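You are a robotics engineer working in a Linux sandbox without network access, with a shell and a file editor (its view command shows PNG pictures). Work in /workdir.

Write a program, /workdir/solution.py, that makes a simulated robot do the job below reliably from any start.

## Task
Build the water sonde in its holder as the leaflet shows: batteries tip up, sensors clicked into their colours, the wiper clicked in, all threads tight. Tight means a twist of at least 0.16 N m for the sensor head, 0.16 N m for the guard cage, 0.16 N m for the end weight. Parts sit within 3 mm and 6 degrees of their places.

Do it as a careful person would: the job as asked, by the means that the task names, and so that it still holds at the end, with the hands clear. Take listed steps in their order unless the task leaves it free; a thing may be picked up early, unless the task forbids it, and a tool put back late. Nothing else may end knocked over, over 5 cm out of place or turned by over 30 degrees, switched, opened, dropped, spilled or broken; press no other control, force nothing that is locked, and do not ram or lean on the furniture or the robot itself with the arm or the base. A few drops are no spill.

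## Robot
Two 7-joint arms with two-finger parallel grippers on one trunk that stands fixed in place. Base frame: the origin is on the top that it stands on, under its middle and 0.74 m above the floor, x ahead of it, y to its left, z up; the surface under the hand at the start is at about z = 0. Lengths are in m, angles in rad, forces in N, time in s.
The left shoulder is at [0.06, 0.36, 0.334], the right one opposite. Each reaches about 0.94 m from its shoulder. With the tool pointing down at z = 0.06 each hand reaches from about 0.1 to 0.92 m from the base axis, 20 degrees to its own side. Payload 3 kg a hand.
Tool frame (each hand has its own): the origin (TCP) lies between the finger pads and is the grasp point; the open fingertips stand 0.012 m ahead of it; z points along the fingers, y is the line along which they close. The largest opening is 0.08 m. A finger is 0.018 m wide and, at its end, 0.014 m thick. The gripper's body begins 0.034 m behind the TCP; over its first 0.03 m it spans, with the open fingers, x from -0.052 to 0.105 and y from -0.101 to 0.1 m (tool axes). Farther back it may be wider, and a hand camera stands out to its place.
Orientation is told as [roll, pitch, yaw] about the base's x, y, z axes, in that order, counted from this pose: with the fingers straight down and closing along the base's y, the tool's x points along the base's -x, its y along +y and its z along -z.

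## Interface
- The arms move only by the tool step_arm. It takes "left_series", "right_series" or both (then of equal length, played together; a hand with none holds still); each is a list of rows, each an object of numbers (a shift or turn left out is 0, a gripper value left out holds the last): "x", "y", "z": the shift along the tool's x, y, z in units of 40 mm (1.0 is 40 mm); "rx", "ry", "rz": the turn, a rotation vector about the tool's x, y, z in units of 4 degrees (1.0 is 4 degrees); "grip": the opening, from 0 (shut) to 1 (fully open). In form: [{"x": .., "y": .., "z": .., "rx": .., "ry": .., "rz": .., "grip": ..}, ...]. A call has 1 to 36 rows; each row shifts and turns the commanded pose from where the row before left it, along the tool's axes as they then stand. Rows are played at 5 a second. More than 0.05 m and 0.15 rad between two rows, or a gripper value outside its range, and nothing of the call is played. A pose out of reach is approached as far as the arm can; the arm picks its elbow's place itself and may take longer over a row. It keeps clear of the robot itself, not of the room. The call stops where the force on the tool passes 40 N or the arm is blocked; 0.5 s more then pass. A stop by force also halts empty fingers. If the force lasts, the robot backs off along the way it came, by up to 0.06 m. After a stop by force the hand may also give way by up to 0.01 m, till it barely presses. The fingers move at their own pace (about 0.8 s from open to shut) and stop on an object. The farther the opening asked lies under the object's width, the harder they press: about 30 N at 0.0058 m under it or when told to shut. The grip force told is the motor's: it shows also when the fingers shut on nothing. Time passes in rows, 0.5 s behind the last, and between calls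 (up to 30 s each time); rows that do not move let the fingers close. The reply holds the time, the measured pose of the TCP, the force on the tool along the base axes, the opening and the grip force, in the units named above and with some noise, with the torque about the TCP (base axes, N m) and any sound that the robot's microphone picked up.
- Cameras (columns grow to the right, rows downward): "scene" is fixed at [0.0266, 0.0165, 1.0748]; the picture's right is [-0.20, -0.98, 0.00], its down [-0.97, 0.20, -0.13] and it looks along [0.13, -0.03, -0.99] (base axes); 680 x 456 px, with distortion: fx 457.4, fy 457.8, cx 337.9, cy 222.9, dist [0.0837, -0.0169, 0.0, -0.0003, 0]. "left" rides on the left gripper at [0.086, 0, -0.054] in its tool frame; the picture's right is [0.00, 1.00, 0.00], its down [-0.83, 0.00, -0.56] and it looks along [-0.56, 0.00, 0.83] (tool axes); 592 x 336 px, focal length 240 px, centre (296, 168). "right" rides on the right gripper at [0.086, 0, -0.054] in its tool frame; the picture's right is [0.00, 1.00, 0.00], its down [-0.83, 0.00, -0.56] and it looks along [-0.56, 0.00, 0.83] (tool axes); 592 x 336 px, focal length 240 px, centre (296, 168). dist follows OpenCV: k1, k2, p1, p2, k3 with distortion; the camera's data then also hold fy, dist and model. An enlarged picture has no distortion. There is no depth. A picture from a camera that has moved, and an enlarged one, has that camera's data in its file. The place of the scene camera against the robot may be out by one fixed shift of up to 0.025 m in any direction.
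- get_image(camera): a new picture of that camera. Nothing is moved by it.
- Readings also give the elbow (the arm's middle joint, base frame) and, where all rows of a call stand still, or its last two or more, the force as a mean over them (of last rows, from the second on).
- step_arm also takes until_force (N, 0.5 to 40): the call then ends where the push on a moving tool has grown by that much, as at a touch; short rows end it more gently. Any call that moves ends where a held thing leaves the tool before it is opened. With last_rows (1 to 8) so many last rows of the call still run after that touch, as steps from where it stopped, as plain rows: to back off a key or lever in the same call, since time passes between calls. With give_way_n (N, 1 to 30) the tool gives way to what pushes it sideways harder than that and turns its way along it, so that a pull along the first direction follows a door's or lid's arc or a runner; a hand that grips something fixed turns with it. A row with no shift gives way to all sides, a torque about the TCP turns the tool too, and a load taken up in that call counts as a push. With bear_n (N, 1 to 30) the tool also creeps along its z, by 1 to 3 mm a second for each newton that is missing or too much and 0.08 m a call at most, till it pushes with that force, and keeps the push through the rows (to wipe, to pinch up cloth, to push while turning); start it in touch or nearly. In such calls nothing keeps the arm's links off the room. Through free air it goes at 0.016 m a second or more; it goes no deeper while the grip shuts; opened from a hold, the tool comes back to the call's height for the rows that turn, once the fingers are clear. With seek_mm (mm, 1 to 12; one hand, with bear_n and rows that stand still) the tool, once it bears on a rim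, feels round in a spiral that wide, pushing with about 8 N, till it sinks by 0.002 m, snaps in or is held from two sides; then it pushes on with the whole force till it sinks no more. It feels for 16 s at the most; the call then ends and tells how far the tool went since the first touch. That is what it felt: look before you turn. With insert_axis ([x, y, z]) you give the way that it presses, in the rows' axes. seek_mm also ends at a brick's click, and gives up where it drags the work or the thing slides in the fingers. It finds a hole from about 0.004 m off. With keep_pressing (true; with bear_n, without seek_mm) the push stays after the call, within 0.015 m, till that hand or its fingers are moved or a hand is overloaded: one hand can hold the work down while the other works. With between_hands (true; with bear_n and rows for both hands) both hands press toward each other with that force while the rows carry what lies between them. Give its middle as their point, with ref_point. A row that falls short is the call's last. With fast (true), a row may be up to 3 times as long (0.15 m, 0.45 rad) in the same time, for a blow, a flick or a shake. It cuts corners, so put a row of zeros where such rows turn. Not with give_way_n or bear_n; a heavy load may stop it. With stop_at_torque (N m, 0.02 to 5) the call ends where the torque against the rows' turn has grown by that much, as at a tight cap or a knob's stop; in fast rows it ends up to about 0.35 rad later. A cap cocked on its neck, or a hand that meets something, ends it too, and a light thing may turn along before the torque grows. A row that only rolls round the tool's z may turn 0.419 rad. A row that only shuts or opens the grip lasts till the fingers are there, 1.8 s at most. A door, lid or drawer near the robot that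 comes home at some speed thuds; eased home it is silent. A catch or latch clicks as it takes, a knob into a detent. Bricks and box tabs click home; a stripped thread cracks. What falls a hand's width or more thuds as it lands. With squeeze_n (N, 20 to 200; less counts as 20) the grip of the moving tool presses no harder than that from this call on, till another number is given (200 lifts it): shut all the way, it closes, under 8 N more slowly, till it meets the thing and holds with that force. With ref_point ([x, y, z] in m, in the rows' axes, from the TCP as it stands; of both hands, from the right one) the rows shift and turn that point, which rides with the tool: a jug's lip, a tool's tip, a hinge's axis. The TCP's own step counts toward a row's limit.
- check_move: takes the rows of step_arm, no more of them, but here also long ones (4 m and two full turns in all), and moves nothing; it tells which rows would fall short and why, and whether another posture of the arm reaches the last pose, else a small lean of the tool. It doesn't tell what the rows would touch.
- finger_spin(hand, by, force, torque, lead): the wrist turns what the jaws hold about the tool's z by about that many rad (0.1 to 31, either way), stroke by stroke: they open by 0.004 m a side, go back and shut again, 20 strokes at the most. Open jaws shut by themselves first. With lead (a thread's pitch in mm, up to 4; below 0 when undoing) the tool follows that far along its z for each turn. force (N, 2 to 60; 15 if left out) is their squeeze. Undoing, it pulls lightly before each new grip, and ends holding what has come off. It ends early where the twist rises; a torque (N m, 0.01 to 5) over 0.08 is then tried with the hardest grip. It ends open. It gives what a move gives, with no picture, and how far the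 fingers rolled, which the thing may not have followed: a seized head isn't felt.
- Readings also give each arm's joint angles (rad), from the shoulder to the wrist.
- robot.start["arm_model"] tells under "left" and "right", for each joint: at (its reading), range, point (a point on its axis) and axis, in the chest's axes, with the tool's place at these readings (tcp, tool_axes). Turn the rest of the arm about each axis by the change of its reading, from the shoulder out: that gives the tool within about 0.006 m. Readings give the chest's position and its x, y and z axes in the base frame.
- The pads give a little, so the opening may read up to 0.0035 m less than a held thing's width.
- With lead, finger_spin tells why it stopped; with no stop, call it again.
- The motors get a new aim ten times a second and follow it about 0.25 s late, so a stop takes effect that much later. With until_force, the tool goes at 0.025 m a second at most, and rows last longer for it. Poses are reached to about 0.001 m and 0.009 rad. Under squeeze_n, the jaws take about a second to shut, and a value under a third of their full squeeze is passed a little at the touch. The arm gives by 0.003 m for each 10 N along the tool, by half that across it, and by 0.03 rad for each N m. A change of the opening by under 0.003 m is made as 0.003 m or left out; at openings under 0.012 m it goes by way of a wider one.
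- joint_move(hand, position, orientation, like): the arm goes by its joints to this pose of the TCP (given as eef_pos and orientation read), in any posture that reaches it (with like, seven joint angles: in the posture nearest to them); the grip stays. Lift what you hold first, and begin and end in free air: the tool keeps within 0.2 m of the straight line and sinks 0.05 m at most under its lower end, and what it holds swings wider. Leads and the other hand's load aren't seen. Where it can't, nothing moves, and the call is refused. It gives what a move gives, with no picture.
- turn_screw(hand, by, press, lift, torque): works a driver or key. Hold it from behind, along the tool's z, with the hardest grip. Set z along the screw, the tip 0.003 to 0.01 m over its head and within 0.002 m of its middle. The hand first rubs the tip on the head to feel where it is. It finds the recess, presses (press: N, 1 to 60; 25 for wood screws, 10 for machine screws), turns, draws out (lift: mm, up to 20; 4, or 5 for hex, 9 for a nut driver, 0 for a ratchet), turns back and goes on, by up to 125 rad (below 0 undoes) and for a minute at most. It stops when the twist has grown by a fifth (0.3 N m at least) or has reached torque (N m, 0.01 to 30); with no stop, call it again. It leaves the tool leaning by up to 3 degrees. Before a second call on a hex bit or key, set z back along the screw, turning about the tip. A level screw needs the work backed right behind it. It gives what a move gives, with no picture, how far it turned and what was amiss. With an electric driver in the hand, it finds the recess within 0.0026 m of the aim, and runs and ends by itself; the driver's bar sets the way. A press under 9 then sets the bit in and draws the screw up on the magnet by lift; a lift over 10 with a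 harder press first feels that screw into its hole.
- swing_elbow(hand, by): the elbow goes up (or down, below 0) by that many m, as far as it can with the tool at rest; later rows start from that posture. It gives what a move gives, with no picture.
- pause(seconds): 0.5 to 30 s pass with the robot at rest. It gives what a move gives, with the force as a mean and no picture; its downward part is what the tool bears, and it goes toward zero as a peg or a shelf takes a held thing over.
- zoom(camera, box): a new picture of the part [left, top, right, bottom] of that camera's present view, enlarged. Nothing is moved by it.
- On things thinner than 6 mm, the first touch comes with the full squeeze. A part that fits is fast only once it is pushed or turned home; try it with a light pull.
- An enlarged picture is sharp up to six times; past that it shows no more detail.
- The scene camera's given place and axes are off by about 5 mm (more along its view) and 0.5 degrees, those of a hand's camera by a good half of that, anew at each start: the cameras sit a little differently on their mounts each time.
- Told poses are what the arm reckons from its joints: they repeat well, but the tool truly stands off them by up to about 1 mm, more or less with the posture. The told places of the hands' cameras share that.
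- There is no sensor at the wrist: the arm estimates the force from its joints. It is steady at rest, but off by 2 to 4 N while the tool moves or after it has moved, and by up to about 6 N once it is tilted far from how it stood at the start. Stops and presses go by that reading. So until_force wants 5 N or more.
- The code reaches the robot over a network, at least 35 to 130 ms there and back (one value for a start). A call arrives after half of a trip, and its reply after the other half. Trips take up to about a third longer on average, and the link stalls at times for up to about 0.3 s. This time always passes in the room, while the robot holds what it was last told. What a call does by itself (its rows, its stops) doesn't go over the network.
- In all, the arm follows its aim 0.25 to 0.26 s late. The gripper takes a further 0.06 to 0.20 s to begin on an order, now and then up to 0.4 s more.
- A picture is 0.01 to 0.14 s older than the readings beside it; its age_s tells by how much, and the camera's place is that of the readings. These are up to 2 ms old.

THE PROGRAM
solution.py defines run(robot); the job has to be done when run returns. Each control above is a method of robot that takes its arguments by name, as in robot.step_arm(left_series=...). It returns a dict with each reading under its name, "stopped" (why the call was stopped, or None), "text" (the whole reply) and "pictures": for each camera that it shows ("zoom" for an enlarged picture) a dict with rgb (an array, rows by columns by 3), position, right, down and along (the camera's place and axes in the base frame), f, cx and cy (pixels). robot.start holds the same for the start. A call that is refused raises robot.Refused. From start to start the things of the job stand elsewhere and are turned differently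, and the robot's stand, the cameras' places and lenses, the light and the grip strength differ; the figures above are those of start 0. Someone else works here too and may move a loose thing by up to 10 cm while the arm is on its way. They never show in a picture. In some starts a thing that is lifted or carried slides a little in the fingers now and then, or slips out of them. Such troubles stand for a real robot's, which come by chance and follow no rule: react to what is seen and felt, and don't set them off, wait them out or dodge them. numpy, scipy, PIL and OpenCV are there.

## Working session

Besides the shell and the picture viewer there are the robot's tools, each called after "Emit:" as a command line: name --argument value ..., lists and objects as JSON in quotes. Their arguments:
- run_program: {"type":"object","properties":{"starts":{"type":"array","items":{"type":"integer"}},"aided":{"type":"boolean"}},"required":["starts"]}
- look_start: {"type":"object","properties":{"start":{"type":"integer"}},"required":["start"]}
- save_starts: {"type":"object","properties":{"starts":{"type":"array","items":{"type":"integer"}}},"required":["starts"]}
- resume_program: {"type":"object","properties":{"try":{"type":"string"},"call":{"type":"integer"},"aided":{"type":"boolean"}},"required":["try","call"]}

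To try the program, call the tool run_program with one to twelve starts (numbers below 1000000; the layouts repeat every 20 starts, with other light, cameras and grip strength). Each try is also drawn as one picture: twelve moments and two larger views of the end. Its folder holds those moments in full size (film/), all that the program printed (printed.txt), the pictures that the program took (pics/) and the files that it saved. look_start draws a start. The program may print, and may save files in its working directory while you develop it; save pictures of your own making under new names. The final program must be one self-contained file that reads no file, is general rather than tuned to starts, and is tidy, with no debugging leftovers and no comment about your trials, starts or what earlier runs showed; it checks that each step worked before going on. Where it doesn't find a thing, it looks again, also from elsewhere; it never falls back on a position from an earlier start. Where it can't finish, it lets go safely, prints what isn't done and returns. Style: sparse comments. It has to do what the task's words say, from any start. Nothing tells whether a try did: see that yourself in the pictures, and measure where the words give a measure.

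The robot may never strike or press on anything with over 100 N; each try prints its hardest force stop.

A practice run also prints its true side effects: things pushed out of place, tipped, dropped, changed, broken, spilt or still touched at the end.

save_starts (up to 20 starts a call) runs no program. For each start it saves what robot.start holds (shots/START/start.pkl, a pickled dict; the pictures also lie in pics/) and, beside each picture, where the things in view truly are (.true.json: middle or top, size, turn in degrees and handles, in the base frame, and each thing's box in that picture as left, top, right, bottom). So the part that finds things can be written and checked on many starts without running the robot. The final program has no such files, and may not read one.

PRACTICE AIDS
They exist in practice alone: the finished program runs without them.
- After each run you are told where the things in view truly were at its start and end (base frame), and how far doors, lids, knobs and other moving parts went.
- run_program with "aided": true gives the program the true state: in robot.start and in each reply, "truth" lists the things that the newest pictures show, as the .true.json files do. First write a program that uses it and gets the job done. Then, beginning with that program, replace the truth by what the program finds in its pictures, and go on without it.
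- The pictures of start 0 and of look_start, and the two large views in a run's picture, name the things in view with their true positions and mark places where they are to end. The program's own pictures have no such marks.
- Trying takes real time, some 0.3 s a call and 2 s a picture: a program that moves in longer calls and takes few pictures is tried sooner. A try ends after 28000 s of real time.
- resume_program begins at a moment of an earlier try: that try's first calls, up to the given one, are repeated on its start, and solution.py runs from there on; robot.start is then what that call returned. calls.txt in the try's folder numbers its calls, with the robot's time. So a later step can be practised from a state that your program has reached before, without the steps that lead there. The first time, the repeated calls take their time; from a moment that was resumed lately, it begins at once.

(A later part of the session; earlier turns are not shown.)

```bash
cd /workdir && cat src/e_world.py src/f_bench.py
```

```text
# ---------------------------------------------------------------- the things on the table

TABLE_MIDDLE, TABLE_HALF = np.array([0.42, 0.0]), np.array([0.41, 0.68])
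FOUND, SURE = 0.5, 0.62
NEARBY = 0.025


@dataclass(eq=False)
class Thing:
    name: str
    kind: Kind
    carrier: "Thing" = None  # what it is built onto
    seats: tuple = ()        # its possible places in the carrier's frame, in mm
    joint: str = "push"      # or "click" or "thread"
    pose: Pose = None        # None while it is not found
    hold: Pose = None        # its pose in the tool's frame while a hand has it
    seat: Pose = None        # the seat that it was put in
    lost_at: np.ndarray = None
    upset: bool = False      # it may have fallen over
    misfit: bool = False     # it is in its seat, but has to come out again
    turned: bool = False     # its thread has been worked on since it was put in
    built: bool = False

    def lose(self, upset=False):
        self.lost_at, self.upset = self.middle, self.upset or upset
        self.pose, self.seat, self.misfit = None, None, False

    @property
    def offsets(self):
        """How far from its axis the TCP may hold it, so that the fingers miss its neighbours in the sonde."""
        return (0.003, -0.003) if norm(self.seats[0][:2]) > 0 else (0.0,)

    @property
    def middle(self):
        return self.pose(self.kind.middle)

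    @property
    def skin(self):
        return self.pose(self.kind.skin)


def spins(kind, period):
    count = max(1, int(np.ceil(period * kind.size / (2 * kind.step))))
    return [turn(Z * period * k / count) for k in range(count)]


def standing(kind, floor=0.0, end=1):
    r = np.eye(3) if end > 0 else turn(X * np.pi)
    return [Pose(Z * (floor + (end < 0) * kind.length), spin @ r) for spin in spins(kind, kind.period)]


def lying(kind, floor=0.0):
    if not kind.lying:
        return []
    low, high = np.array(kind.lying) * MM
    r = turn(X * np.arccos((high - low) / kind.length))
    return [Pose(Z * (floor + low), spin @ r) for spin in spins(kind, 2 * np.pi)]


def cued(view, kind, places, height):
    """The places round which the kind's cue colour shows."""
    cue = np.uint8(view.odds[LOOKS[kind.cue]].reshape(view.hidden.shape) > 128) & (1 - view.hidden)
    apart = cv2.distanceTransform(1 - cv2.morphologyEx(cue, cv2.MORPH_OPEN, np.ones((3, 3), np.uint8)), cv2.DIST_L2, 3)
    spots = places * [1, 1, 0] + Z * height
    depth = view.eye.local(spots)[:, 2]
    return places[(apart.ravel()[view.cells(spots)[:, 0]] * depth / view.f < 0.7 * kind.size) & (depth > 0.03)
                  & (abs(view.project(spots) - view.size / 2) < view.size / 2).all(1)]


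def find_leaflet(views):
    """The leaflet's face, by the line that it draws on the mat with its foot and its flanks."""
    front = np.outer(np.linspace(-0.2, 0.2, 20), Y)
    flanks = np.array([[0, y, z] for y in (-0.21, 0.21) for z in np.linspace(0.01, 0.1, 8)]) @ LEAFLET_LEAN.T
    rim, outward = np.vstack([front, flanks]), np.vstack([np.tile(-X, (20, 1)), np.sign(flanks) * Y * 2])
    mats = [np.where(view.hidden.ravel(), np.nan, view.odds[LOOKS["mat"]] / np.float32(255)) for view in views]
    pose, score = upright(np.append(TABLE_MIDDLE, 0)), 0.0
    for reach, step, yaws in ((0.55, 0.014, np.arange(-0.36, 0.37, 0.06)), (0.024, 0.004, np.arange(-0.06, 0.061, 0.015))):
        places, fits = grid_round(pose.p, reach, step), []
        for r in (turn(Z * yaw) @ pose.r for yaw in yaws):
            steps = [mat[view.cells(places, (rim + step * outward) @ r.T)] - mat[view.cells(places, (rim - step * outward) @ r.T)]
                     for view, mat in zip(views, mats)]
            scores = np.nan_to_num(np.fmax.reduce(steps)).mean(1)
            fits.append((scores.max(), Pose(places[scores.argmax()], r)))
        score, pose = max(fits, key=lambda fit: fit[0])
    return score, Pose(pose.p, pose.r @ LEAFLET_LEAN)


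class World:
    """What is known of the table."""

    def __init__(self):
        self.leaflet, self.holder = Thing("leaflet", LEAFLET), Thing("holder", HOLDER)
        self.blocks = [Thing("block", BLOCKS[1]) for _ in range(2)]
        self.housing = Thing("battery housing", HOUSING, self.holder, [8 * Z])
        self.capsule = Thing("drying capsule", CAPSULE, self.housing, [40 * Z])
        self.batteries = [Thing("battery", BATTERY, self.housing, CELL_HOLES + 40 * Z) for _ in CELL_HOLES]
        self.head = Thing("sensor head", HEAD, self.housing, [62.4 * Z], "thread")
        self.sensors = [Thing(colour + " sensor", kind, self.head, [hole + 46.9 * Z], "click")
                        for colour, kind, hole in zip(SENSOR_COLOURS, SENSORS, SENSOR_HOLES)]
        self.wiper = Thing("wiper", WIPER, self.head, [46.9 * Z], "click")
        self.cage = Thing("guard cage", CAGE, self.head, [46.6 * Z], "thread")
        self.weight = Thing("end weight", WEIGHT, self.cage, [90.8 * Z], "thread")
        self.steps = [[self.housing], [self.capsule], self.batteries, [self.head], self.sensors, [self.wiper], [self.cage], [self.weight]]
        self.parts = sum(self.steps, [])
        self.things = [self.leaflet, self.holder, *self.blocks, self.head, self.housing, self.cage, self.weight,
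                       self.capsule, *self.sensors, *self.batteries, self.wiper]

    def placed(self, but=()):
        return [t for t in self.things if t.pose is not None and t.hold is None and t not in but]

    def sonde(self):
        return [self.holder] + [part for part in self.parts if part.seat is not None]

    def loose(self):
        """The parts that rest on the bare table."""
        return [part for part in self.placed(self.sonde()) if part in self.parts and not self.block_under(part.middle)]

    def free_seats(self, part):
        taken = [other.seat.p for other in self.sonde() if other.kind is part.kind and other is not part]
        return [seat * MM for seat in part.seats if all(norm(seat * MM - p) > MM for p in taken)]

    def expect_in_seat(self, part):
        """A part that was lost right over a seat is taken to be in it, which is felt for next."""
        for point in self.free_seats(part):
            if part.pose is None and norm((part.carrier.pose(point) - part.lost_at)[:2]) < 0.008:
                part.seat, part.turned = Pose(point), False
                part.pose = part.carrier.pose @ Pose([*point[:2], part.carrier.kind.length])

    def shift(self, thing, pose):
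        """Corrects a thing's pose, and those of all that is built onto it."""
        change, thing.pose = pose @ thing.pose.inverse(), pose
        for part in self.sonde():
            if part.carrier is thing:
                self.shift(part, change @ part.pose)

    @contextmanager
    def at_turn_of(self, part):
        """Within this, things stand as they will when it is the part's turn."""
        earlier = [(other, other.pose) for other in self.parts[:self.parts.index(part)] if other.seat is None]
        for other, _ in earlier:
            other.seat = Pose(self.free_seats(other)[0])
            other.pose = other.carrier.pose @ other.seat
        try:
            yield
        finally:
            for other, pose in earlier:
                other.seat, other.pose = None, pose

    def block_under(self, point):
        return next((b for b in self.blocks if b.pose is not None and self.covers(b, point[None])[0]), None)

    @staticmethod
    def covers(support, places):
        return (abs(support.pose.local(places))[:, :2] < support.kind.bodies[0].half[:2]).all(1)

    def hide(self, view, things):
        for thing in things:
            if thing not in self.blocks:
                view.hide(thing.skin[::2], 0.002)

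    def find(self, view, thing, middle, reach, anyhow=True):
        """Fits (score, pose) of a thing within reach of a point, the best first: resting as it usually does, or anyhow."""
        kind = thing.kind
        places = grid_round(middle * [1, 1, 0], reach, kind.step)
        places = places[(abs(places[:, :2] - TABLE_MIDDLE) < TABLE_HALF).all(1)]
        rests = []
        for block in (b for b in self.blocks if b.pose is not None and b is not thing):
            over, top = self.covers(block, places), block.kind.length
            if kind is CAPSULE or kind in SENSORS and block.kind is not BLOCKS[0]:
                rests.append((standing(kind, HOLE_FLOOR), places[over], top))
            if kind.lying and kind.size < 0.06:
                rests.append((lying(kind, top), places[over], top))
            places = places[~over]
        rests += [(standing(kind, 0.0, end), places, -1) for end in kind.stands] + [(lying(kind), places, -1)]
        alike = reach > 0.05 and kind in (WIPER, CAGE, WEIGHT)
        bare = view.without([b.skin for b in self.blocks if b.pose is not None]) if alike else view
        fits = [(0.0, None)]
        for poses, places, cut in rests:
            if poses and len(places) and (anyhow or self.usual(kind, poses[0])):
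                seen = bare if cut < 0 else view
                places = cued(seen, kind, places, poses[0](kind.middle)[2]) if reach > NEARBY else places
                fits += search(seen, kind, poses, places, kind.step, cut) if len(places) else []
        return sorted(fits, key=lambda fit: -fit[0])

    @staticmethod
    def usual(kind, pose):
        return abs(pose.axis[2]) < 0.5 and pose.p[2] < kind.lying[0] * MM + MM if kind in (WIPER, CAGE) else pose.axis[2] > 0.5

    def best(self, views, thing, middle=None, reach=0.7, anyhow=True):
        """The best fit (score, pose) in any of the views. The usual rests come first unless the thing was upset."""
        if thing is self.leaflet:
            return find_leaflet(views)
        for every in [True] if thing.upset else [False, True][:1 + anyhow]:
            score, pose = max((self.find(view, thing, view.eye.p if middle is None else middle, reach, every)[0] for view in views),
                              key=lambda fit: fit[0])
            if score > SURE:
                break
        return score, pose

    def measure(self, view, part):
        """The pose of a loose part near its last place in a close view, or None unless both colours and edges show it."""
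        kind, found, fits = part.kind, self.find(view, part, part.middle, NEARBY), [(0.0, 0.0, None)]
        for score, guess in (fit for fit in found[:6] if fit[0] > max(FOUND, found[0][0] - 0.2)):
            slack = [2, 2, 0, 0, 0, 5 * (kind.period > 0 or abs(guess.axis[2]) < 0.7)]
            trust = 0.5 * score + 0.1 * (self.usual(kind, guess) and not part.upset)
            for yaw, reach in itertools.product(np.arange(0, 90, 15) if kind is HOUSING else [0], (3, 6)):
                pose, share, _ = fit_edges([view], kind, guess @ upright(0 * Z, np.radians(yaw)), slack, reach=reach)
                fits.append((share + trust, share, pose))
        _, share, pose = max(fits, key=lambda fit: fit[0])
        return pose if share > (0.3 if kind is WIPER else 0.45) else None

    def spot(self, views, things):
        """Looks over whole views for these things. Returns those that are missing or in doubt."""
        for thing in things:
            thing.pose = None
        views, doubtful = [view.without([]) for view in views], []
        for view in views:
            self.hide(view, self.placed())
        for anyhow, least in ((False, SURE), (True, FOUND)):
            for thing in (t for t in self.things if t in things and t.pose is None):
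                score, pose = self.best(views, thing, anyhow=anyhow)
                if anyhow and (score < SURE or not thing.upset):
                    doubtful.append(thing)
                if score > least:
                    thing.pose = pose
                    for view in views:
                        self.hide(view, [thing])
                    if thing is self.capsule and (block := self.block_under(thing.middle)):
                        block.kind = BLOCKS[0]
        return doubtful

    def points(self, but=()):
        """Points on all that stands on the table, on the shelf room behind the leaflet and on the wall."""
        if self.leaflet.pose is None:
            return Box((400, -600, 0), (900, 600, 280), "any").skin(0.03)
        foot = upright(self.leaflet.pose.p, self.leaflet.pose.yaw)
        back = foot(Pose([0.193, 0, 0], LEAFLET_LEAN.T)(LEAFLET.skin[::4]))
        behind = skin_of([Box((130, -700, 0), (240, 700, 140), "any"), Box((240, -900, 0), (240, 900, 900), "any")], 0.03)
        return np.vstack([back, behind + X * foot.p[0]] + [thing.skin for thing in self.placed(but)])


# ---------------------------------------------------------------- moving about and looking

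PARK = np.array([-2.1, -0.35, 0.0, 2.05, 0.0, 1.44, -0.8])
POST_SKIN = skin_of(POST, 0.01)
# Places of a hand's camera for a view of the table: x, y toward the hand's own side, z, and the hand's yaw.
LOOKOUTS = [(0.3, 0.27, 0.65, 0.0), (0.45, 0.05, 0.55, np.pi), (0.35, 0.52, 0.55, 0.0), (0.45, 0.35, 0.55, np.pi / 2)]
TILES = [(left, top, left + 240, top + 136) for left in (58, 294) for top in (0, 132)]


def viewpoint(point, yaw, height):
    """A pose with the fingers down at that height, from which the hand's camera has the point well in view."""
    pose = from_above([point[0], point[1], height], yaw)
    return pose.moved(pose.r[:, 0] * (0.53 * (height + 0.054 - point[2]) - 0.086))


def fit_mount(world, views):
    """The holder's pose, and the error that these views of it share."""
    fits = [(view, *world.find(view, world.holder, world.holder.middle, 0.03)[0]) for view in views]
    fits = [(view, pose) for view, score, pose in fits if score > FOUND]
    if len(fits) < 3:
        raise Trouble("the holder was not seen from enough sides")
    rates = np.vstack([np.hstack([np.eye(2), -view.eye.r[:2]]) for view, _ in fits])
    solution = np.linalg.lstsq(rates, np.hstack([pose.p[:2] for _, pose in fits]), rcond=0.05)[0]
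    guess, eyes, results = Pose(np.append(solution[:2], 0), fits[0][1].r), [view.eye for view in views], []
    for deeper in (0, 0.006, -0.006):
        shift = Pose(solution[2:] - deeper * Z @ eyes[0].r)
        for view, eye in zip(views, eyes):
            view.eye = eye @ shift
        pose, share, mount = fit_edges(views, HOLDER, guess, [3, 3, 0, 0, 0, 3], reach=4, mount_slack=[4] * 3 + [0.6] * 3)
        results.append((share, pose, shift @ mount))
    share, pose, mount = max(results, key=lambda result: result[0])
    if share < 0.5:
        raise Trouble("the views of the holder disagree")
    return pose, mount


class Bench:
    """The two arms at the table."""

    def __init__(self, robot):
        self.link, self.world = Link(robot), World()
        self.arms = self.link.arms

    def other(self, arm):
        return self.arms[1 - self.arms.index(arm)]

    def obstacles(self, arm, other_q=None, but=()):
        return Obstacles(arm.chain, np.vstack([POST_SKIN, self.other(arm).skin(other_q), self.world.points(but)]))

    def travel(self, arm, q):
        """Takes the arm to a posture, round whatever is in the way."""
        blocked = []
        while len(blocked) < 3 and (way := self.obstacles(arm).route(arm.q, q, arm.width, arm.load, blocked)):
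            try:
                for step in way:
                    arm.swing_to(step)
                self.link.call("pause", seconds=0.5)
                return
            except Blocked as block:
                blocked.append(block.posture)
        arm.dead_ends.append((q, [0.3] * 4 + [np.inf] * 3))
        raise Trouble(f"the {arm.name} arm finds no way")

    @staticmethod
    def parked(arm):
        return norm(arm.pose.p - arm.chain.pose(PARK).p) < 0.03

    def park(self, arm):
        if not self.parked(arm):
            self.travel(arm, PARK)

    def visit(self, arm, poses):
        """Goes to the handiest of these poses in free air. Returns whether one could be reached."""
        q, _ = arm.chain.postures(poses)
        if len(q):
            q = q[self.obstacles(arm).slack(q, arm.width, arm.load) > 0.015]
        if len(q):
            self.travel(arm, q[(arm.chain.strain(q) + 0.2 * abs(q - arm.q).max(1)).argmin()])
        return len(q) > 0

    def overview(self, arm, lookout):
        """A view of the table from a lookout, or None."""
        x, y, z, yaw = lookout
        eye = np.array([x, y * np.sign(arm.chain.shoulder[1]), z])
        axes = [from_above(eye, yaw + aside).r @ turn(Y * np.radians(20)) for aside in (0.0, 0.15, -0.15)]
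        if not self.visit(arm, [Pose(eye - r @ self.link.mounts[arm.name].p, r) for r in axes]):
            return None
        view = table_view([arm.zoom(box) for box in TILES])
        view.tint = arm.tint = view.own_tint() if arm.tint is None else arm.tint
        for solid in POST[:3]:
            view.hide(solid.skin(1.0))
        for each in self.arms:
            view.hide(ARM_BASE[0].skin(1.0) + each.chain.shoulder * [1, 1, 0])
        return view

    def calibrate(self, arm):
        """Finds how the hand's camera sits on its mount, from views of the holder on all sides."""
        holder, views = self.world.holder, []
        for yaw, height in ((-np.pi, 0.24), (-np.pi, 0.14), (-np.pi / 2, 0.14), (0, 0.14), (0, 0.24), (np.pi / 2, 0.24)):
            if self.visit(arm, [viewpoint(holder.middle, yaw + aside, height) for aside in (0, 0.3, -0.3)]):
                views.append(arm.look(holder.skin))
                views[-1].screens += [(t.kind.bodies, t.pose) for t in self.world.placed([holder])]
        holder.pose, mount = fit_mount(self.world, views)
        arm.mount = arm.mount @ mount

    def survey(self, things, rounds=1):
        """Looks over the table for these things, from at least so many lookouts and from more while one is in doubt."""
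        views = []
        for number, lookout in enumerate(LOOKOUTS, 1):
            for arm in self.arms:
                with suppress(Trouble):
                    if self.world.leaflet.pose is not None:
                        self.park(self.other(arm))
                    views += filter(None, [self.overview(arm, lookout)])
            if views and number >= min(rounds, len(LOOKOUTS)):
                things = self.world.spot(views, things)
                if not things or number > 1 and all(thing.pose is not None for thing in things):
                    return

    def search(self, part, rounds):
        """Finds a part that is not where it was: near that place, then anywhere. Every other round it trusts no near find."""
        world = self.world
        for yaw in (0, np.pi / 2) if part.lost_at is not None and rounds % 2 else ():
            arm = self.arms[int(part.lost_at[1] < 0)]
            self.park(self.other(arm))
            middle = part.lost_at * [1, 1, 0]
            if self.visit(arm, [viewpoint(middle, yaw + aside, 0.33) for aside in (0, 0.5, -0.5, np.pi)]):
                view = arm.look(middle + circle(8) * 0.15)
                view.hide(POST[0].skin(1.0))
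                world.hide(view, world.placed())
                score, pose = world.best([view], part, middle, 0.14)
                if score > SURE:
                    part.pose = pose
                    return
        self.survey(world.blocks + [other for other in world.parts if other.seat is None], rounds)
        if part.pose is None:
            raise Trouble(f"the {part.name} is nowhere to be seen")
```

```bash
cd /workdir && cat src/g_plan.py
```

```text
# ---------------------------------------------------------------- planning grasps

RISE, WIDE = 0.095, 0.007    # the lift after a grasp, and the farthest that a part is held off its axis
CROWDED, DETOUR = 1.8, 3.0   # costs of a hard grasp, and of one after which the part has to be put down again
YAWS = np.arange(24) * np.pi / 12
ORIGIN = Pose(np.zeros(3))
# Leans of the tool about its x and y, and its skew to a lying rod, in degrees; from the plainest grasps to the last resorts.
LEANS = [sorted({(a * x, b * y, c * skew) for x, y, skew in tier for a, b, c in itertools.product((1, -1), repeat=3)})
         for tier in ([(0, 0, 0)], [(0, 12, 0)], [(0, 22, 0), (15, 0, 0)], [(0, 32, 0), (15, 15, 0), (25, 0, 0), (0, 0, 25)],
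                      [(0, 42, 0), (25, 15, 0), (20, 30, 0), (0, 0, 50), (0, 22, 35)],
                      [(0, 58, 0), (15, 42, 0), (32, 32, 0), (35, 0, 0), (15, 30, 50), (0, 45, 55)])]


class HemmedIn(Trouble):
    """There is no room for a grasp."""


@dataclass
class Way:
    """A straight move of a tool from free air to where it works."""
    start: Pose
    end: Pose
    opening: float
    cost: float = 0.0
    hold: Pose = None
    seat: Pose = None
    arm: Arm = None
    q: np.ndarray = None     # the posture at the start

    @property
    def poses(self):
        return [self.start.moved((self.end.p - self.start.p) * t) for t in np.linspace(0, 1, 5)]


def clear_of(points, ways, back=0.0):
    """The ways on which the hand keeps clear of these points at their end, or so far before it."""
    if not ways:
        return []
    p = np.array([way.end.p + back * unit(way.start.p - way.end.p) for way in ways])
    return list(itertools.compress(ways, hand_slack(p, np.array([way.end.r for way in ways]), ways[0].opening, points) > 0))


def passable(arm, obstacles, ways, load=None):
    """The ways that the arm can take, with their postures, the best first."""
    if not (ways := clear_of(obstacles.points, ways)):
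        return []
    q, index = arm.chain.postures([way.start for way in ways])
    last, slack = obstacles.follow(q, [ways[k].poses for k in index], ways[0].opening, load)
    costs = np.maximum(arm.chain.strain(q), arm.chain.strain(last)) + 0.03 * abs(q - arm.q).max(1)
    costs += 60 * np.maximum(0.012 - slack, 0) + sum(2.0 * (abs(q - dead) < reach).all(1) for dead, reach in arm.dead_ends)
    found = [replace(ways[k], arm=arm, q=q[i], cost=ways[k].cost + costs[i]) for i, k in enumerate(index) if slack[i] > 0]
    return sorted(found, key=lambda way: way.cost)


def held_width(kind, hold):
    """The part's width between the pads; 0 if they would barely meet it."""
    if abs(hold.axis[1]) > 0.9:
        return kind.length * (kind.length < OPEN - 0.002)
    heights = np.arange(0, kind.length, MM / 2)
    x, _, z = hold(np.outer(heights, Z)).T
    between = heights[(abs(x) < 0.0075) & (z > -0.008) & (z < 0.0095)]
    return kind.width(between[2], between[-3]) if len(between) > 5 else 0.0


def by_top(hold):
    return hold.axis[2] < -0.7 and abs(hold.axis[1]) < 0.1


def grasps(kind, pose, offset=0.0, lean=(0, 0, 0), gap=0.02):
    """Ways down to a resting part: to its upper end if it stands, else to its side or, with an offset, to both its ends.

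    A rod that is taken at a skew swings into line as the fingers shut.
    """
    stands, bearing = abs(pose.axis[2]) > 0.7, np.arctan2(pose.axis[1], pose.axis[0])
    lean, skew = lean[:2], np.radians(lean[2])
    if (lean[0] or skew) and (stands or offset) or skew and not kind.slim:
        return []
    if stands:
        at = kind.grip if pose.axis[2] > 0 else min(kind.sides[0] * MM, 0.02)
        count = 2 if kind is WIPER else 24 if norm(lean) < 40 else 48
        spots = [(pose, at, pose.yaw + 2 * np.pi * k / count, 0.0) for k in range(count)]
    elif offset:
        spots = [(pose, kind.length / 2, bearing + about, 0.0) for about in (-np.pi / 2, np.pi / 2)]
    else:
        ends = [(pose, bearing)] + [(pose @ Pose(Z * kind.length, DOWN), bearing + np.pi)] * (kind is CAGE)
        spots = [(end.turned(turn(Z * skew), end(Z * side * MM)), side * MM, yaw + skew + about, 0.1 * about + 0.05 * k + abs(skew))
                 for end, yaw in ends for k, side in enumerate(kind.sides) for about in (0, np.pi)]
    skin, leaning = pose(kind.skin), Pose(X * offset, turn(np.radians([*lean, 0])))
    floor, rise, clear = max(skin[:, 2].min(), 0.0) + 0.0012, max(RISE, np.ptp(skin[:, 2]) + 0.02), []
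    spare = gap + 0.026 * np.tan(abs(skew))
    # A leaning hand may come in aslant. It has to where its fingers would else hide the part from its camera.
    slants = [0.0] if floor > 0.004 or norm(lean) < 20 else [0.06] + [0.0] * (lean[1] < 30)
    for shallow in (0.0, 0.004, 0.008):
        ways = []
        for end, at, yaw, cost in spots:
            tool = from_above(end(Z * at), yaw) @ leaning
            low = tool(skin_of(hand_solids(min(kind.width(at, at) + spare, OPEN))[:2], 1.0))[:, 2].min()
            tool = tool.moved(-max((floor - low) / -tool.axis[2], shallow) * tool.axis)
            hold = tool.inverse() @ end
            if not kind.period and abs(hold.axis[1]) < 0.9:
                across = unit(np.cross(Y, hold.axis))
                hold.r = np.array([across, np.cross(hold.axis, across), hold.axis]).T
            if width := held_width(kind, hold):
                cost += 0.015 * norm(lean) + 25 * max(0.02 - gap, 0) + 50 * shallow * bool(clear) + 0.5 * (abs(offset) == WIDE)
                ways += [Way(tool.moved(Z * (rise - 0.6 * slant) - slant * tool.axis), tool, min(width + spare, OPEN), cost + slant, hold)
                         for slant in slants]
        clear += clear_of(skin, clear_of(skin, ways), 0.015)
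        if clear and norm(lean) < 30:
            break
    return clear


def takings(kind, hold, offset=0.0):
    """Ways for a second hand to the top of a part that the first has by this hold, in the part's frame."""
    ways = [replace(way, start=way.end.moved(0.055 * Z)) for way in grasps(kind, ORIGIN, offset, gap=0.026)]
    return clear_of(hold.local(skin_of(hand_solids(held_width(kind, hold) + 0.012), 0.008)), ways)


class Planner(Bench):
    def plan_pick(self, part, any_hold=False):
        """The best way to pick the part up, and the style of that grasp."""
        rooms = [(arm, self.obstacles(arm, PARK, [part])) for arm in self.arms]
        offsets = part.offsets if part.pose.axis[2] > 0.7 and not any_hold else (0.0,)
        plans = []
        for shifts, leans, gap in itertools.product((offsets, (WIDE, -WIDE)), LEANS, (0.02, 0.009)):
            for (arm, obstacles), offset, lean in itertools.product(rooms, shifts, leans):
                for way in passable(arm, obstacles, grasps(part.kind, part.pose, offset, lean, gap))[:6]:
                    sequel = 0.0 if any_hold else self.sequel(arm, part, way.hold)
                    plans.append((replace(way, cost=way.cost + sequel), (offset, lean, gap)))
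                    if sequel < DETOUR:
                        break
            if any(way.cost < (0.6 if any_hold else 1.1) for way, _ in plans):
                break
        if all(way.cost == np.inf for way, _ in plans):
            raise HemmedIn(f"no hand can get at the {part.name}")
        return min(plans, key=lambda plan: plan[0].cost)

    def sequel(self, arm, part, hold):
        """The cost of what follows a grasp: putting the part in, handing it over, or moving it to take it anew."""
        if entry := self.plan_entry(arm, part, hold):
            return entry.cost
        if takings(part.kind, hold):
            return 0.5
        return DETOUR if part.seat is None and self.world.block_under(part.middle) is None else np.inf

    def pick_cost(self, part, any_hold=False):
        with suppress(Trouble):
            return self.plan_pick(part, any_hold)[0].cost
        return np.inf

    def plan_entry(self, arm, part, hold):
        """The best way to put a part that is held like this into a seat, or None. A cell may be let go early."""
        if not by_top(hold):
            return None
        kind, carrier = part.kind, part.carrier.pose
        obstacles = self.obstacles(arm, PARK, [part])
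        top = max(thing.skin[:, 2].max() for thing in self.world.sonde() if thing is not part)
        yaws = np.arange(0, 6, kind.period) if kind in (HOUSING, WIPER) else YAWS
        for early in (0.0, 0.008, 0.017) if kind in (BATTERY, CAPSULE) else (0.0,):
            ways = []
            for point, yaw in itertools.product(self.world.free_seats(part), yaws):
                seat = upright(point, yaw)
                end = carrier @ seat @ hold.inverse()
                camera_outside = end.r[:, 0] @ carrier.r @ unit(point * [1, 1, 0])
                ways.append(Way(end.moved(Z * max(top + 0.018 - carrier(point)[2], 0.045)), end.moved(Z * early),
                                held_width(kind, hold) + 0.007, 50 * early - 0.2 * camera_outside, hold, seat))
            for way in passable(arm, obstacles, ways):
                return way
        return None

    def plan_touch(self, part):
        """A way for the fingertips onto the top of a seated part."""
        kind, carrier = part.kind, part.carrier.pose
        home = carrier @ part.seat
        spot = home(Z * (kind.length + 0.012)) + 0.004 * carrier.r @ unit(part.seat.p * [1, 1, 0])
        rise, opening = part.pose.p[2] - home.p[2] + 0.014, 0.0 if kind.slim else 0.04
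        ways = [Way(from_above(spot + Z * rise, yaw), from_above(spot, yaw), opening) for yaw in carrier.yaw + YAWS]
        for arm in sorted(self.arms, key=self.parked):
            for way in passable(arm, self.obstacles(arm, PARK, [part] + [part.carrier] * (kind is WEIGHT)), ways):
                return way
        raise Trouble(f"no hand can get at the seated {part.name}")

    def plan_strokes(self, part, sense):
        """A way onto a part that rests on its thread, and the angle through which the wrist is free to roll there."""
        point, plans = (part.carrier.pose @ part.seat)(Z * (part.kind.grip + 0.0015)), []
        opening = part.kind.width(0, part.kind.length) + 0.014
        for arm in self.arms:
            chain, obstacles = arm.chain, self.obstacles(arm, PARK, [part])
            rolls = spaced(chain.low[6] + 0.2, chain.high[6] - 0.2, 0.12)
            for q in chain.postures([from_above(point, 0.0)])[0]:
                rolls = rolls[::int(sense * np.sign((rolls[1] - rolls[0]) * chain.forward(q)[3][0, 6] @ -Z))]
                turned = np.column_stack([np.tile(q[:6], (len(rolls), 1)), rolls])
                free = obstacles.slack(turned, opening) > 0
                run = max((list(run) for ok, run in itertools.groupby(range(len(rolls)), free.__getitem__) if ok), key=len, default=[])
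                if len(run) > 4:
                    end = chain.pose(turned[run[0]])
                    start = end.moved(Z * 0.05)
                    above, sound = chain.solve([start], turned[run[0]])
                    sweep = abs(rolls[run[-1]] - rolls[run[0]])
                    if sound[0] and obstacles.slack(above, opening)[0] > 0:
                        cost = chain.strain(turned[len(rolls) // 2]) + 0.1 * abs(above[0, :6] - arm.q[:6]).max() + 3 / sweep
                        plans.append((Way(start, end, opening, cost, arm=arm, q=above[0]), sweep))
        if not plans:
            raise Trouble(f"no hand has room to turn the {part.name}")
        return min(plans, key=lambda plan: plan[0].cost)

    def plan_handover(self, giver, part):
        """The giver's posture for a handover in free air, and the taker's way."""
        taker, kind = self.other(giver), part.kind
        options = [ways for offset in part.offsets if (ways := takings(kind, part.hold, offset))]
        options = [(entry.cost, ways) for ways in options if (entry := self.plan_entry(taker, part, ways[0].hold))]
        if not options:
            raise Trouble(f"the {taker.name} hand cannot take over the {part.name}")
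        ways, side = min(options, key=lambda option: option[0])[1], np.sign(taker.chain.shoulder[1])
        axes = [turn(Z * bearing) @ turn(X * -side * tilt) for tilt in (0.5, 0.9, 1.3, 1.6) for bearing in (0, 0.6, -0.6)]
        poses = [Pose(np.array(middle) - r @ kind.middle, r @ turn(Z * roll)) for r in axes for roll in YAWS[::3]
                 for middle in itertools.product((0.28, 0.4), (-0.22, 0.0, 0.22), (0.18, 0.26, 0.36))]
        poses = [pose for pose in poses if (pose.r @ part.hold.r.T)[:, 2] @ (side * Y - Z) > 0.5]
        q, index = giver.chain.postures([pose @ part.hold.inverse() for pose in poses])
        costs = giver.chain.strain(q) + np.array([2 * poses[k].p[2] + 0.3 * angle(poses[k].axis, Z) for k in index])
        room, plans, tried = self.obstacles(giver, PARK), [], set()
        for i in np.argsort(costs):
            pose, tool = poses[index[i]], giver.chain.pose(q[i])
            if index[i] in tried or room.slack(q[i][None], giver.width + 0.012, giver.load, 0.09)[0] < 0.015:
                continue
            tried.add(index[i])
            placed = [replace(way, start=pose @ way.start, end=pose @ way.end) for way in ways[::1 + len(ways) // 12]]
            for way in passable(taker, self.obstacles(taker, q[i]), placed)[:1]:
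                there = taker.chain.solve([way.end], way.q)[0][0]
                out = Way(tool, tool.moved(-0.06 * tool.axis), giver.width + 0.012)
                if self.obstacles(giver, there).follow(q[i][None], [out.poses], out.opening)[1][0] > 0:
                    plans.append((costs[i] + way.cost, q[i], way))
            if len(plans) > 5 or len(tried) > 60:
                break
        if not plans:
            raise Trouble(f"the hands find no room to pass the {part.name}")
        return min(plans, key=lambda plan: plan[0])[1:]

    def rests(self, arm, part):
        """Ways to put the held part down on a roomy part of the table: upright if held by its top, else as it rested."""
        obstacles, ways = self.obstacles(arm, PARK), []
        axes = swing(part.hold.axis, Z) if by_top(part.hold) else part.pose.r @ part.hold.r.T
        solid = np.vstack([part.hold(part.kind.skin), skin_of(hand_solids(arm.width), 1.0)])
        spots = np.array(list(itertools.product(spaced(0.24, 0.56, 0.04), spaced(-0.45, 0.45, 0.05), [0.02])))
        shoulders = np.min([np.linalg.norm((spots - each.chain.shoulder)[:, :2], axis=1) for each in self.arms], 0)
        rooms = np.minimum(obstacles.all.query(spots)[0], 0.11) - 0.6 * np.maximum(0.35 - shoulders, 0)
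        for k, yaw in itertools.product(np.argsort(-rooms)[:16], YAWS[::3]):
            r = turn(Z * yaw) @ axes
            end = Pose((spots[k] - r @ arm.load.mean(0)) * [1, 1, 0] - Z * (solid @ r[2]).min(), r)
            ways.append(Way(end.moved(Z * RISE), end.moved(Z * MM), min(arm.width + 0.014, OPEN), -10 * rooms[k]))
        return passable(arm, obstacles, ways, arm.load)

    def plan_detour(self, arm, part):
        """A way to put the held part down where a good hold can be had when its turn comes."""
        plans = []
        for way in self.rests(arm, part)[:80:8]:
            with self.world.at_turn_of(part):
                plans.append((self.pick_cost(replace(part, pose=way.end.moved(-Z * MM) @ part.hold, hold=None)), way))
            if plans[-1][0] < 1.1:
                break
        if all(cost >= DETOUR for cost, _ in plans):
            raise Trouble(f"there is no better place for the {part.name}")
        return min(plans, key=lambda plan: plan[0])[1]

    def crowded(self):
        """The parts beside the holder that will be hard to get at once the sonde stands there, with that cost."""
        world, costs = self.world, {}
        for part in world.loose():
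            if part is not world.housing and norm(part.middle - world.holder.middle) < 0.2:
                with world.at_turn_of(part):
                    costs[part] = self.pick_cost(part)
                    for side in circle(4) * 0.004 if 0.8 < costs[part] <= CROWDED else ():
                        pose, part.pose = part.pose, part.pose.moved(side)
                        costs[part], part.pose = max(costs[part], self.pick_cost(part)), pose
        return {part: cost for part, cost in costs.items() if cost > CROWDED}
```

```bash
cd /workdir && cat src/h_job.py
```

```text
# ---------------------------------------------------------------- the job

TOUCH, PRESS = 8, 28         # N
TWIST = 0.4                  # N m, with room for the error of its reading
PITCH, TURNS = 0.002, 3      # of all three threads
PLAY = 0.0018                # how far from its seat's height a part may be felt
# Where a part's foot tries for its hole: mm along the tool's x and y, and degrees of turn.
PROBES = [(0, 0, 0), (0, 0, 0), (2, 0, 0), (-2, 0, 0), (0, 1.5, 0), (0, -1.5, 0)]
FAR_PROBES = PROBES + [(x, 0, 0) for x in (4.5, -4.5)]
SQUARE_PROBES = PROBES[:2] + [(0, 0, yaw) for yaw in (2, -2, 4, -4)] + PROBES[2:]


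def fit_held(views, kind, tool, grasped):
    """How a part sits between the fingers. That it has slid far since it was grasped is believed only on clear signs."""
    before, slack, rolls = tool @ grasped, [0.8 if kind.slim else 1.5, 0.3, 2.5, 0.4, 2, 0], (0,)
    if not by_top(grasped):
        slack, rolls = [2.5, 1, 2, 3 * (kind.period > 0), 3, 1], (0, 0.19, -0.19) if kind is WIPER else (0,)
    elif kind is WIPER:
        slack = [0, 0, 2.5, 0, 0, 0]     # its rod mirrors the mat, so a lean does not show from above
    fits = []
    for roll, slide, tilt in itertools.product(rolls, (0, 0.004, 0.008), (0, 0.08, -0.08, 0.16, -0.16) if slack[4] else (0,)):
        guess = (before @ upright(0 * Z, roll)).moved(-slide * Z).turned(turn(tool.r[:, 1] * tilt), tool.p)
        pose, share, _ = fit_edges(views, kind, guess, slack, frame=tool)
        doubt = 6 * abs(pose.p[2] - before.p[2]) + 0.35 * angle(pose.axis, before.axis)
        if slide or tilt:
            doubt += (0.16 if kind.slim else 0.1) + (share < 0.55)
        fits.append((share - doubt, pose))
    return tool.inverse() @ max(fits, key=lambda fit: fit[0])[1]


def read_rings(view, pose):
    """The sensor head's pose with the turn that its coloured rings show."""
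    rings = [(hole + circle(16) * 6.5 + Z * RINGS) * MM for hole in SENSOR_HOLES]
    fits = []
    for turned in (pose @ upright(0 * Z, yaw) for yaw in np.arange(90) * np.pi / 45):
        fits.append((np.mean([view.odds[LOOKS[colour]][view.cells(turned(ring))] for colour, ring in zip(SENSOR_COLOURS, rings)]), turned))
    score, pose = max(fits, key=lambda fit: fit[0])
    if score < 0.3 * 255:
        raise Trouble("the colours of the sensor head are not clear")
    return pose


class Job(Planner):
    def find_holder(self, rounds):
        self.survey([self.world.leaflet, self.world.holder], rounds)
        if self.world.leaflet.pose is None or self.world.holder.pose is None:
            raise Trouble("the holder and the leaflet were not both found")
        for arm in self.arms:
            self.park(self.other(arm))
            self.calibrate(arm)

    def prepare(self):
        for arm in self.arms:
            arm.go(arm.pose.moved(Z * max(0.42 - arm.pose.p[2], 0.01)), 0.04)
        try:
            self.find_holder(1)
        except Trouble as trouble:
            print(f"Trying again: {trouble}.")
            self.find_holder(3)
        self.survey([thing for thing in self.world.things if thing is not self.world.holder])

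    def approach(self, way):
        """Brings an arm to the start of a way."""
        arm = way.arm
        if self.other(arm).part is None:
            self.park(self.other(arm))
        self.travel(arm, way.q)
        arm.way = way
        if arm.part is None:
            arm.open(way.opening)
        return arm

    @staticmethod
    def leave(arm):
        """Takes the hand back out the way it came in."""
        out = unit(arm.way.start.p - arm.way.end.p)
        if (left := (arm.way.start.p - arm.pose.p) @ out) > 0.002:
            arm.move(arm.aim.moved(out * left), 0.012)
        arm.way = None

    def look(self, arm, points, but=()):
        view = arm.look(points)
        view.screens += [(t.kind.bodies, t.pose) for t in self.world.placed(but) if norm(t.middle - points.mean(0)) < 0.2]
        return view

    # ---- picking up

    def locate(self, arm, part):
        """Measures a loose part under the hand."""
        view = self.look(arm, np.vstack([part.skin[::9] + NEARBY * side for side in circle(4)]), [part])
        if (pose := self.world.measure(view, part)) is None:
            arm.dead_ends.append((arm.q, 0.12))
            part.lose(upset=part.lost_at is not None)
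            raise Trouble(f"the {part.name} is not where it was")
        part.pose = pose

    def seize(self, arm, part, way):
        """Goes in to a grasp and shuts the fingers on the part."""
        arm.go(way.end.moved(unit(way.start.p - way.end.p) * norm(arm.way.start.p - arm.way.end.p)))
        arm.way, start = way, arm.q
        arm.move(way.end, 0.005, until_force=TOUCH)
        if norm(arm.pose.p - way.end.p) > 0.003:
            arm.dead_ends.append((start, 0.12))
            raise Trouble(f"something is in the way to the {part.name}")
        arm.close()
        if not -0.004 < arm.width - held_width(part.kind, way.hold) < 0.002:
            if part.hold is None:
                part.lose(upset=True)
            raise Trouble(f"the fingers missed the {part.name}")

    def fetch(self, part, any_hold=False):
        """Picks the part up. Returns the arm."""
        for _ in range(3):
            way, style = self.plan_pick(part, any_hold)
            arm = self.approach(way)
            if part.seat is None:
                self.locate(arm, part)
            near = [new for new in grasps(part.kind, part.pose, *style) if norm(new.end.p - way.end.p) < 0.012
                    and norm(rotvec(new.end.r.T @ way.end.r)) < 0.14 and new.hold.axis @ way.hold.axis > 0.9]
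            near.sort(key=lambda new: norm(new.hold.p - way.hold.p) + norm(new.start.p - new.end.p - way.start.p + way.end.p))
            if near and self.obstacles(arm, but=[part]).follow(arm.q[None], [near[0].poses], near[0].opening)[1][0] > 0:
                self.seize(arm, part, near[0])
                arm.part, part.hold, part.seat, part.misfit = part, near[0].hold, None, False
                part.pose = arm.pose @ part.hold
                self.leave(arm)
                return arm
        if part.seat is None:
            part.lose()
        raise Trouble(f"the {part.name} keeps moving")

    def put_down(self, way):
        arm = self.approach(way)
        arm.move(way.end.moved(-0.004 * Z), 0.003, until_force=TOUCH - 2)
        part = arm.disown()
        part.upset |= part.pose.axis[2] > 0.7 and 1 not in part.kind.stands
        arm.open(way.opening)
        self.leave(arm)

    def set_aside(self, part):
        try:
            self.put_down(self.plan_detour(self.fetch(part, True), part))
        except Trouble:
            self.withdraw()
            self.empty_hands()

    def make_room(self, crowded):
        """Moves parts away from the holder while that is still easier than it will be."""
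        for part, later in list(crowded.items()):
            if part in self.world.loose() and self.pick_cost(part, True) + 1 < later:
                del crowded[part]
                self.set_aside(part)

    def clear_round(self, part):
        """Moves the part's nearest neighbour away. With none to move, the part is to be looked for anew."""
        for other in sorted(self.world.loose(), key=lambda other: norm(other.middle - part.middle)):
            if other is not part and norm(other.middle - part.middle) < 0.14 and self.pick_cost(other, True) < np.inf:
                return self.set_aside(other)
        if part.seat is None:
            part.lose()

    def ready(self, part):
        """Gets the part into a hand in such a way that it can go in. Returns the way in."""
        for _ in range(4):
            if part.hold is None:
                self.fetch(part)
            arm = next(arm for arm in self.arms if arm.part is part)
            if way := self.plan_entry(arm, part, part.hold):
                return way
            if takings(part.kind, part.hold):
                self.hand_over(arm, part)
            else:
                self.put_down(self.plan_detour(arm, part))
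        raise Trouble(f"the {part.name} cannot be brought to its place")

    def hand_over(self, giver, part):
        q, way = self.plan_handover(giver, part)
        self.park(way.arm)
        self.travel(giver, q)
        taker = self.approach(way)
        skin = giver.pose(giver.load)
        views = [taker.look(skin), giver.look(skin)]
        for view, arm in zip(views, (giver, taker)):
            view.screens.append((hand_solids(arm.width), arm.pose))
        before = giver.pose @ part.hold
        part.hold = fit_held(views, part.kind, giver.pose, part.hold)
        change = giver.pose @ part.hold @ before.inverse()
        self.seize(taker, part, replace(way, start=change @ way.start, end=change @ way.end))
        giver.disown()
        taker.part, part.hold = part, way.hold
        giver.way = Way(giver.aim.moved(-0.06 * giver.aim.axis), giver.aim, giver.width + 0.014)
        giver.open(giver.way.opening)
        self.leave(giver)
        taker.way = None
        self.park(giver)

    # ---- putting in

    def gauge(self, arm, part, grasped):
        """Measures the held part and what it goes onto in one picture."""
        carrier = part.carrier
        view = self.look(arm, np.vstack([arm.pose(arm.load), carrier.skin[::3]]), [carrier])
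        view.screens.append((carrier.kind.bodies, carrier.pose))
        part.hold = fit_held([view], part.kind, arm.pose, grasped)
        view.screens[-1] = (part.kind.bodies, arm.pose @ part.hold)
        pose, share, _ = fit_edges([view], carrier.kind, carrier.pose, [1.5, 1.5, 0, 0, 0, 2 * (carrier.kind.period > 0)])
        if share > 0.3:
            self.world.shift(carrier, pose)

    def lower(self, arm, part, way):
        """Feels for the seat with the held part. Returns whether it went in."""
        carrier, threaded = part.carrier, part.joint == "thread"
        mouth = carrier.kind.length - way.seat.p[2]
        early = (way.end @ way.hold).p[2] - (carrier.pose @ way.seat).p[2]
        entered = PITCH * TURNS + 0.003 if threaded else mouth - 0.004

        def tool(height, outward=0.0, yaw=0.0):
            place = way.seat.moved(Z * height + outward * unit(way.seat.p * [1, 1, 0])) @ upright(0 * Z, np.radians(yaw))
            return carrier.pose @ place @ part.hold.inverse()

        def height():
            return carrier.pose.local(arm.pose(part.hold.p))[2] - way.seat.p[2]

        self.gauge(arm, part, way.hold)
        arm.go(tool(height(), 0.003))
        if arm.move(tool(mouth + 0.005, 0.003), 0.005, until_force=TOUCH)["stopped"] and height() > mouth + 0.012:
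            return False
        for x, y, yaw in PROBES if threaded else FAR_PROBES if part.kind.slim else SQUARE_PROBES:
            if x == y == yaw == 0:
                self.gauge(arm, part, way.hold)
            aside = arm.pose.r @ [x, y, 0] * MM
            over = tool(max(height(), mouth + 0.004), yaw=yaw).moved(aside)
            arm.move(over)
            arm.settle(over)
            arm.move(tool(early - 0.002, yaw=yaw).moved(aside), 0.0025, until_force=TOUCH)
            if height() < entered:
                return True
            arm.move(arm.aim.moved(Z * 0.005))
        return False

    def insert(self, part, way):
        """Lowers the held part into its seat and lets go of it."""
        arm = self.approach(way)
        if not self.lower(arm, part, way):
            part.hold = way.hold
            raise Trouble(f"the {part.name} does not go in")
        arm.disown().seat, part.turned = way.seat, False
        arm.open(way.opening)
        self.leave(arm)

    def touch_top(self, part):
        """Feels for a seated part's top with the fingertips and presses it home. Returns how much too high it stays."""
        way = self.plan_touch(part)
        arm = self.approach(way)
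        felt = arm.move(way.end.moved(-0.007 * Z), 0.0015, until_force=TOUCH)["stopped"]
        high = arm.pose.p[2] - way.end.p[2]
        if felt and (part.joint == "click" and high < 0.007 or part.joint == "push" and high > PLAY):
            arm.move(Pose(np.append(arm.aim.p[:2], way.end.p[2] - 0.012), arm.aim.r), 0.0012, until_force=PRESS)
            high = arm.pose.p[2] - way.end.p[2]
        self.leave(arm)
        if not felt:
            part.lose(upset=True)
            raise Trouble(f"the {part.name} is not in its seat")
        part.pose = (part.carrier.pose @ part.seat).moved(Z * high * (high > PLAY))
        return high

    def strokes(self, part, total, squeeze, **options):
        """Turns a part on its thread in long strokes. Returns the arm, open round it, and its room to roll either way."""
        sense, left, stops = np.sign(total), abs(total), 0
        way, sweep = self.plan_strokes(part, sense)
        arm = self.approach(way)
        arm.move(way.end, 0.005, until_force=TOUCH)
        if norm(arm.pose.p - way.end.p) > 0.003:
            part.lose(upset=True)
            raise Trouble(f"the {part.name} sits askew")
        first, part.turned = arm.q[6], True
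        while left > 0.1 and stops < 3:
            arm.roll(-sense * abs(arm.q[6] - first))
            arm.settle(Pose(way.end.p, arm.aim.r))
            arm.close(squeeze)
            if arm.width < part.kind.width(0, part.kind.length) - 0.01:
                part.lose(upset=True)
                raise Trouble(f"the {part.name} is not on its thread")
            arm.move(arm.aim.moved(-0.0015 * sense * Z))
            stops += bool(arm.roll(sense * min(left, sweep), **options)["stopped"])
            left -= max(abs(arm.q[6] - first), 0.1)
            arm.open(way.opening)
        arm.roll(sense * (sweep / 2 - abs(arm.q[6] - first)))
        arm.settle(Pose(way.end.p, arm.aim.r))
        return arm, sweep / 2

    def screw(self, part):
        """Runs a part down its thread, then tightens it till it withstands the full twist."""
        if part.kind is CAGE and not part.turned and self.touch_top(part) < PITCH * TURNS / 2:
            part.pose, part.misfit = part.pose @ Pose(Z * CAGE.length, DOWN), True
            raise Trouble("the guard cage has its plain end down")
        arm, room = self.strokes(part, 2 * np.pi * TURNS - 1.2, 20, stop_at_torque=TWIST)
        middle, stops = arm.aim, 0
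        for _ in range(int(12 / min(room, 1.0))):
            reply = arm.spin(min(room, 1.0), force=30, torque=TWIST, lead=PITCH / MM)
            stops = stops + 1 if "torque asked" in (reply["stopped"] or "") else 0
            if stops > 2 or stops and reply["fingers rolled"] < 0.15:
                self.leave(arm)
                return
            arm.move(middle)
        part.misfit = True
        raise Trouble(f"the {part.name} does not get tight")

    def unscrew(self, part):
        self.leave(self.strokes(part, -2 * np.pi * TURNS - 1.5, 40)[0])
        part.turned = False
        self.touch_top(part)

    def look_at(self, part, pose):
        """A close view of a place in the sonde where the part would have this pose."""
        arm, top = min(self.arms, key=self.parked), pose(Z * part.kind.length)
        self.park(self.other(arm))
        if not self.visit(arm, [viewpoint(top, yaw, top[2] + 0.09) for yaw in YAWS[::3]]):
            raise Trouble(f"the {part.name} cannot be looked at")
        return self.look(arm, np.vstack([pose(part.kind.skin) + 0.005 * side for side in circle(4)]), [part])

    def inspect_head(self):
        head = self.world.head
        view = self.look_at(head, head.pose)
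        head.pose = fit_edges([view], HEAD, read_rings(view, head.pose), [1.5, 1.5, 0, 0, 0, 4])[0]
        head.seat = head.carrier.pose.inverse() @ head.pose

    def find_on_thread(self, part):
        """Looks whether a threaded part that was lost at the sonde rests on top of it. If askew, it is to be lifted off."""
        seat = Pose(part.seats[0] * MM)
        home = part.carrier.pose @ seat.moved(Z * PITCH * TURNS)
        if part.joint == "thread" and part.lost_at is not None and norm((part.lost_at - home.p)[:2]) < 0.03:
            view = self.look_at(part, home)
            fits = [fit_edges([view], part.kind, home.moved(shift), [4, 4, 4, 6, 6, 0], reach=4) for shift in [0 * Z, *circle(6) * 0.006]]
            pose, share, _ = max(fits, key=lambda fit: fit[1])
            if share > 0.5:
                part.pose, part.seat = pose, seat
                part.misfit = norm((pose.p - home.p)[:2]) > 0.002 or angle(pose.axis, Z) > 0.06
                part.turned &= not part.misfit

    def fit(self, part):
        """Takes a part from where it is to its place, and checks it there."""
        if part.misfit and part.turned:
            self.unscrew(part)
        if part.seat is None or part.misfit:
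            self.insert(part, self.ready(part))
        if part.joint == "thread":
            self.screw(part)
        if (high := self.touch_top(part)) > PLAY:
            part.misfit = True
            raise Trouble(f"the {part.name} stands {high / MM:.0f} mm too high")
        if part.kind is HEAD:
            self.inspect_head()
        part.built = True

    def build(self, part):
        """Fits one part, starting again from wherever a mishap leaves it."""
        searches = tries_in_hand = 0
        for _ in range(10):
            try:
                if part.pose is None:
                    self.find_on_thread(part)
                if part.pose is None:
                    searches += 1
                    self.search(part, searches)
                return self.fit(part)
            except Trouble as trouble:
                print(f"Trying again: {trouble}.")
                self.withdraw()
                if isinstance(trouble, Slipped):
                    self.world.expect_in_seat(part)
                if isinstance(trouble, HemmedIn):
                    self.clear_round(part)
                tries_in_hand = (tries_in_hand + 1) * (part.hold is not None)
                if tries_in_hand > (1 if part.kind.slim and part.kind is not WIPER else 0):
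                    self.empty_hands()
        raise Trouble(f"the {part.name} could not be fitted")

    def assemble(self):
        crowded = self.crowded()
        for step in self.world.steps:
            while left := [part for part in step if not part.built]:
                handy = (part for part in left if len(left) == 1 or part.pose is None or self.pick_cost(part) < DETOUR)
                part = next(handy, left[0])
                crowded.pop(part, None)
                self.make_room(crowded)
                self.build(part)

    def withdraw(self):
        for arm in sorted(self.arms, key=lambda arm: arm.part is not None):
            for _ in range(2):
                with suppress(Trouble):
                    if arm.way is not None and arm.part is None:
                        arm.open(max(arm.way.opening, arm.width))
                    if arm.way is not None:
                        self.leave(arm)

    def empty_hands(self):
        for arm in self.arms:
            if arm.part is not None:
                with suppress(Trouble):
                    for way in self.rests(arm, arm.part)[:1]:
                        self.put_down(way)
        self.withdraw()

    def finish(self):
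        self.empty_hands()
        for arm in self.arms:
            with suppress(Trouble):
                self.park(arm)


def run(robot):
    job = Job(robot)
    try:
        job.prepare()
        job.assemble()
    except Trouble as trouble:
        print(f"Stopped: {trouble}.")
    job.finish()
    missing = [part.name for part in job.world.parts if not part.built]
    print("Not done: " + ", ".join(missing) + "." if missing else "The sonde is built.")
```

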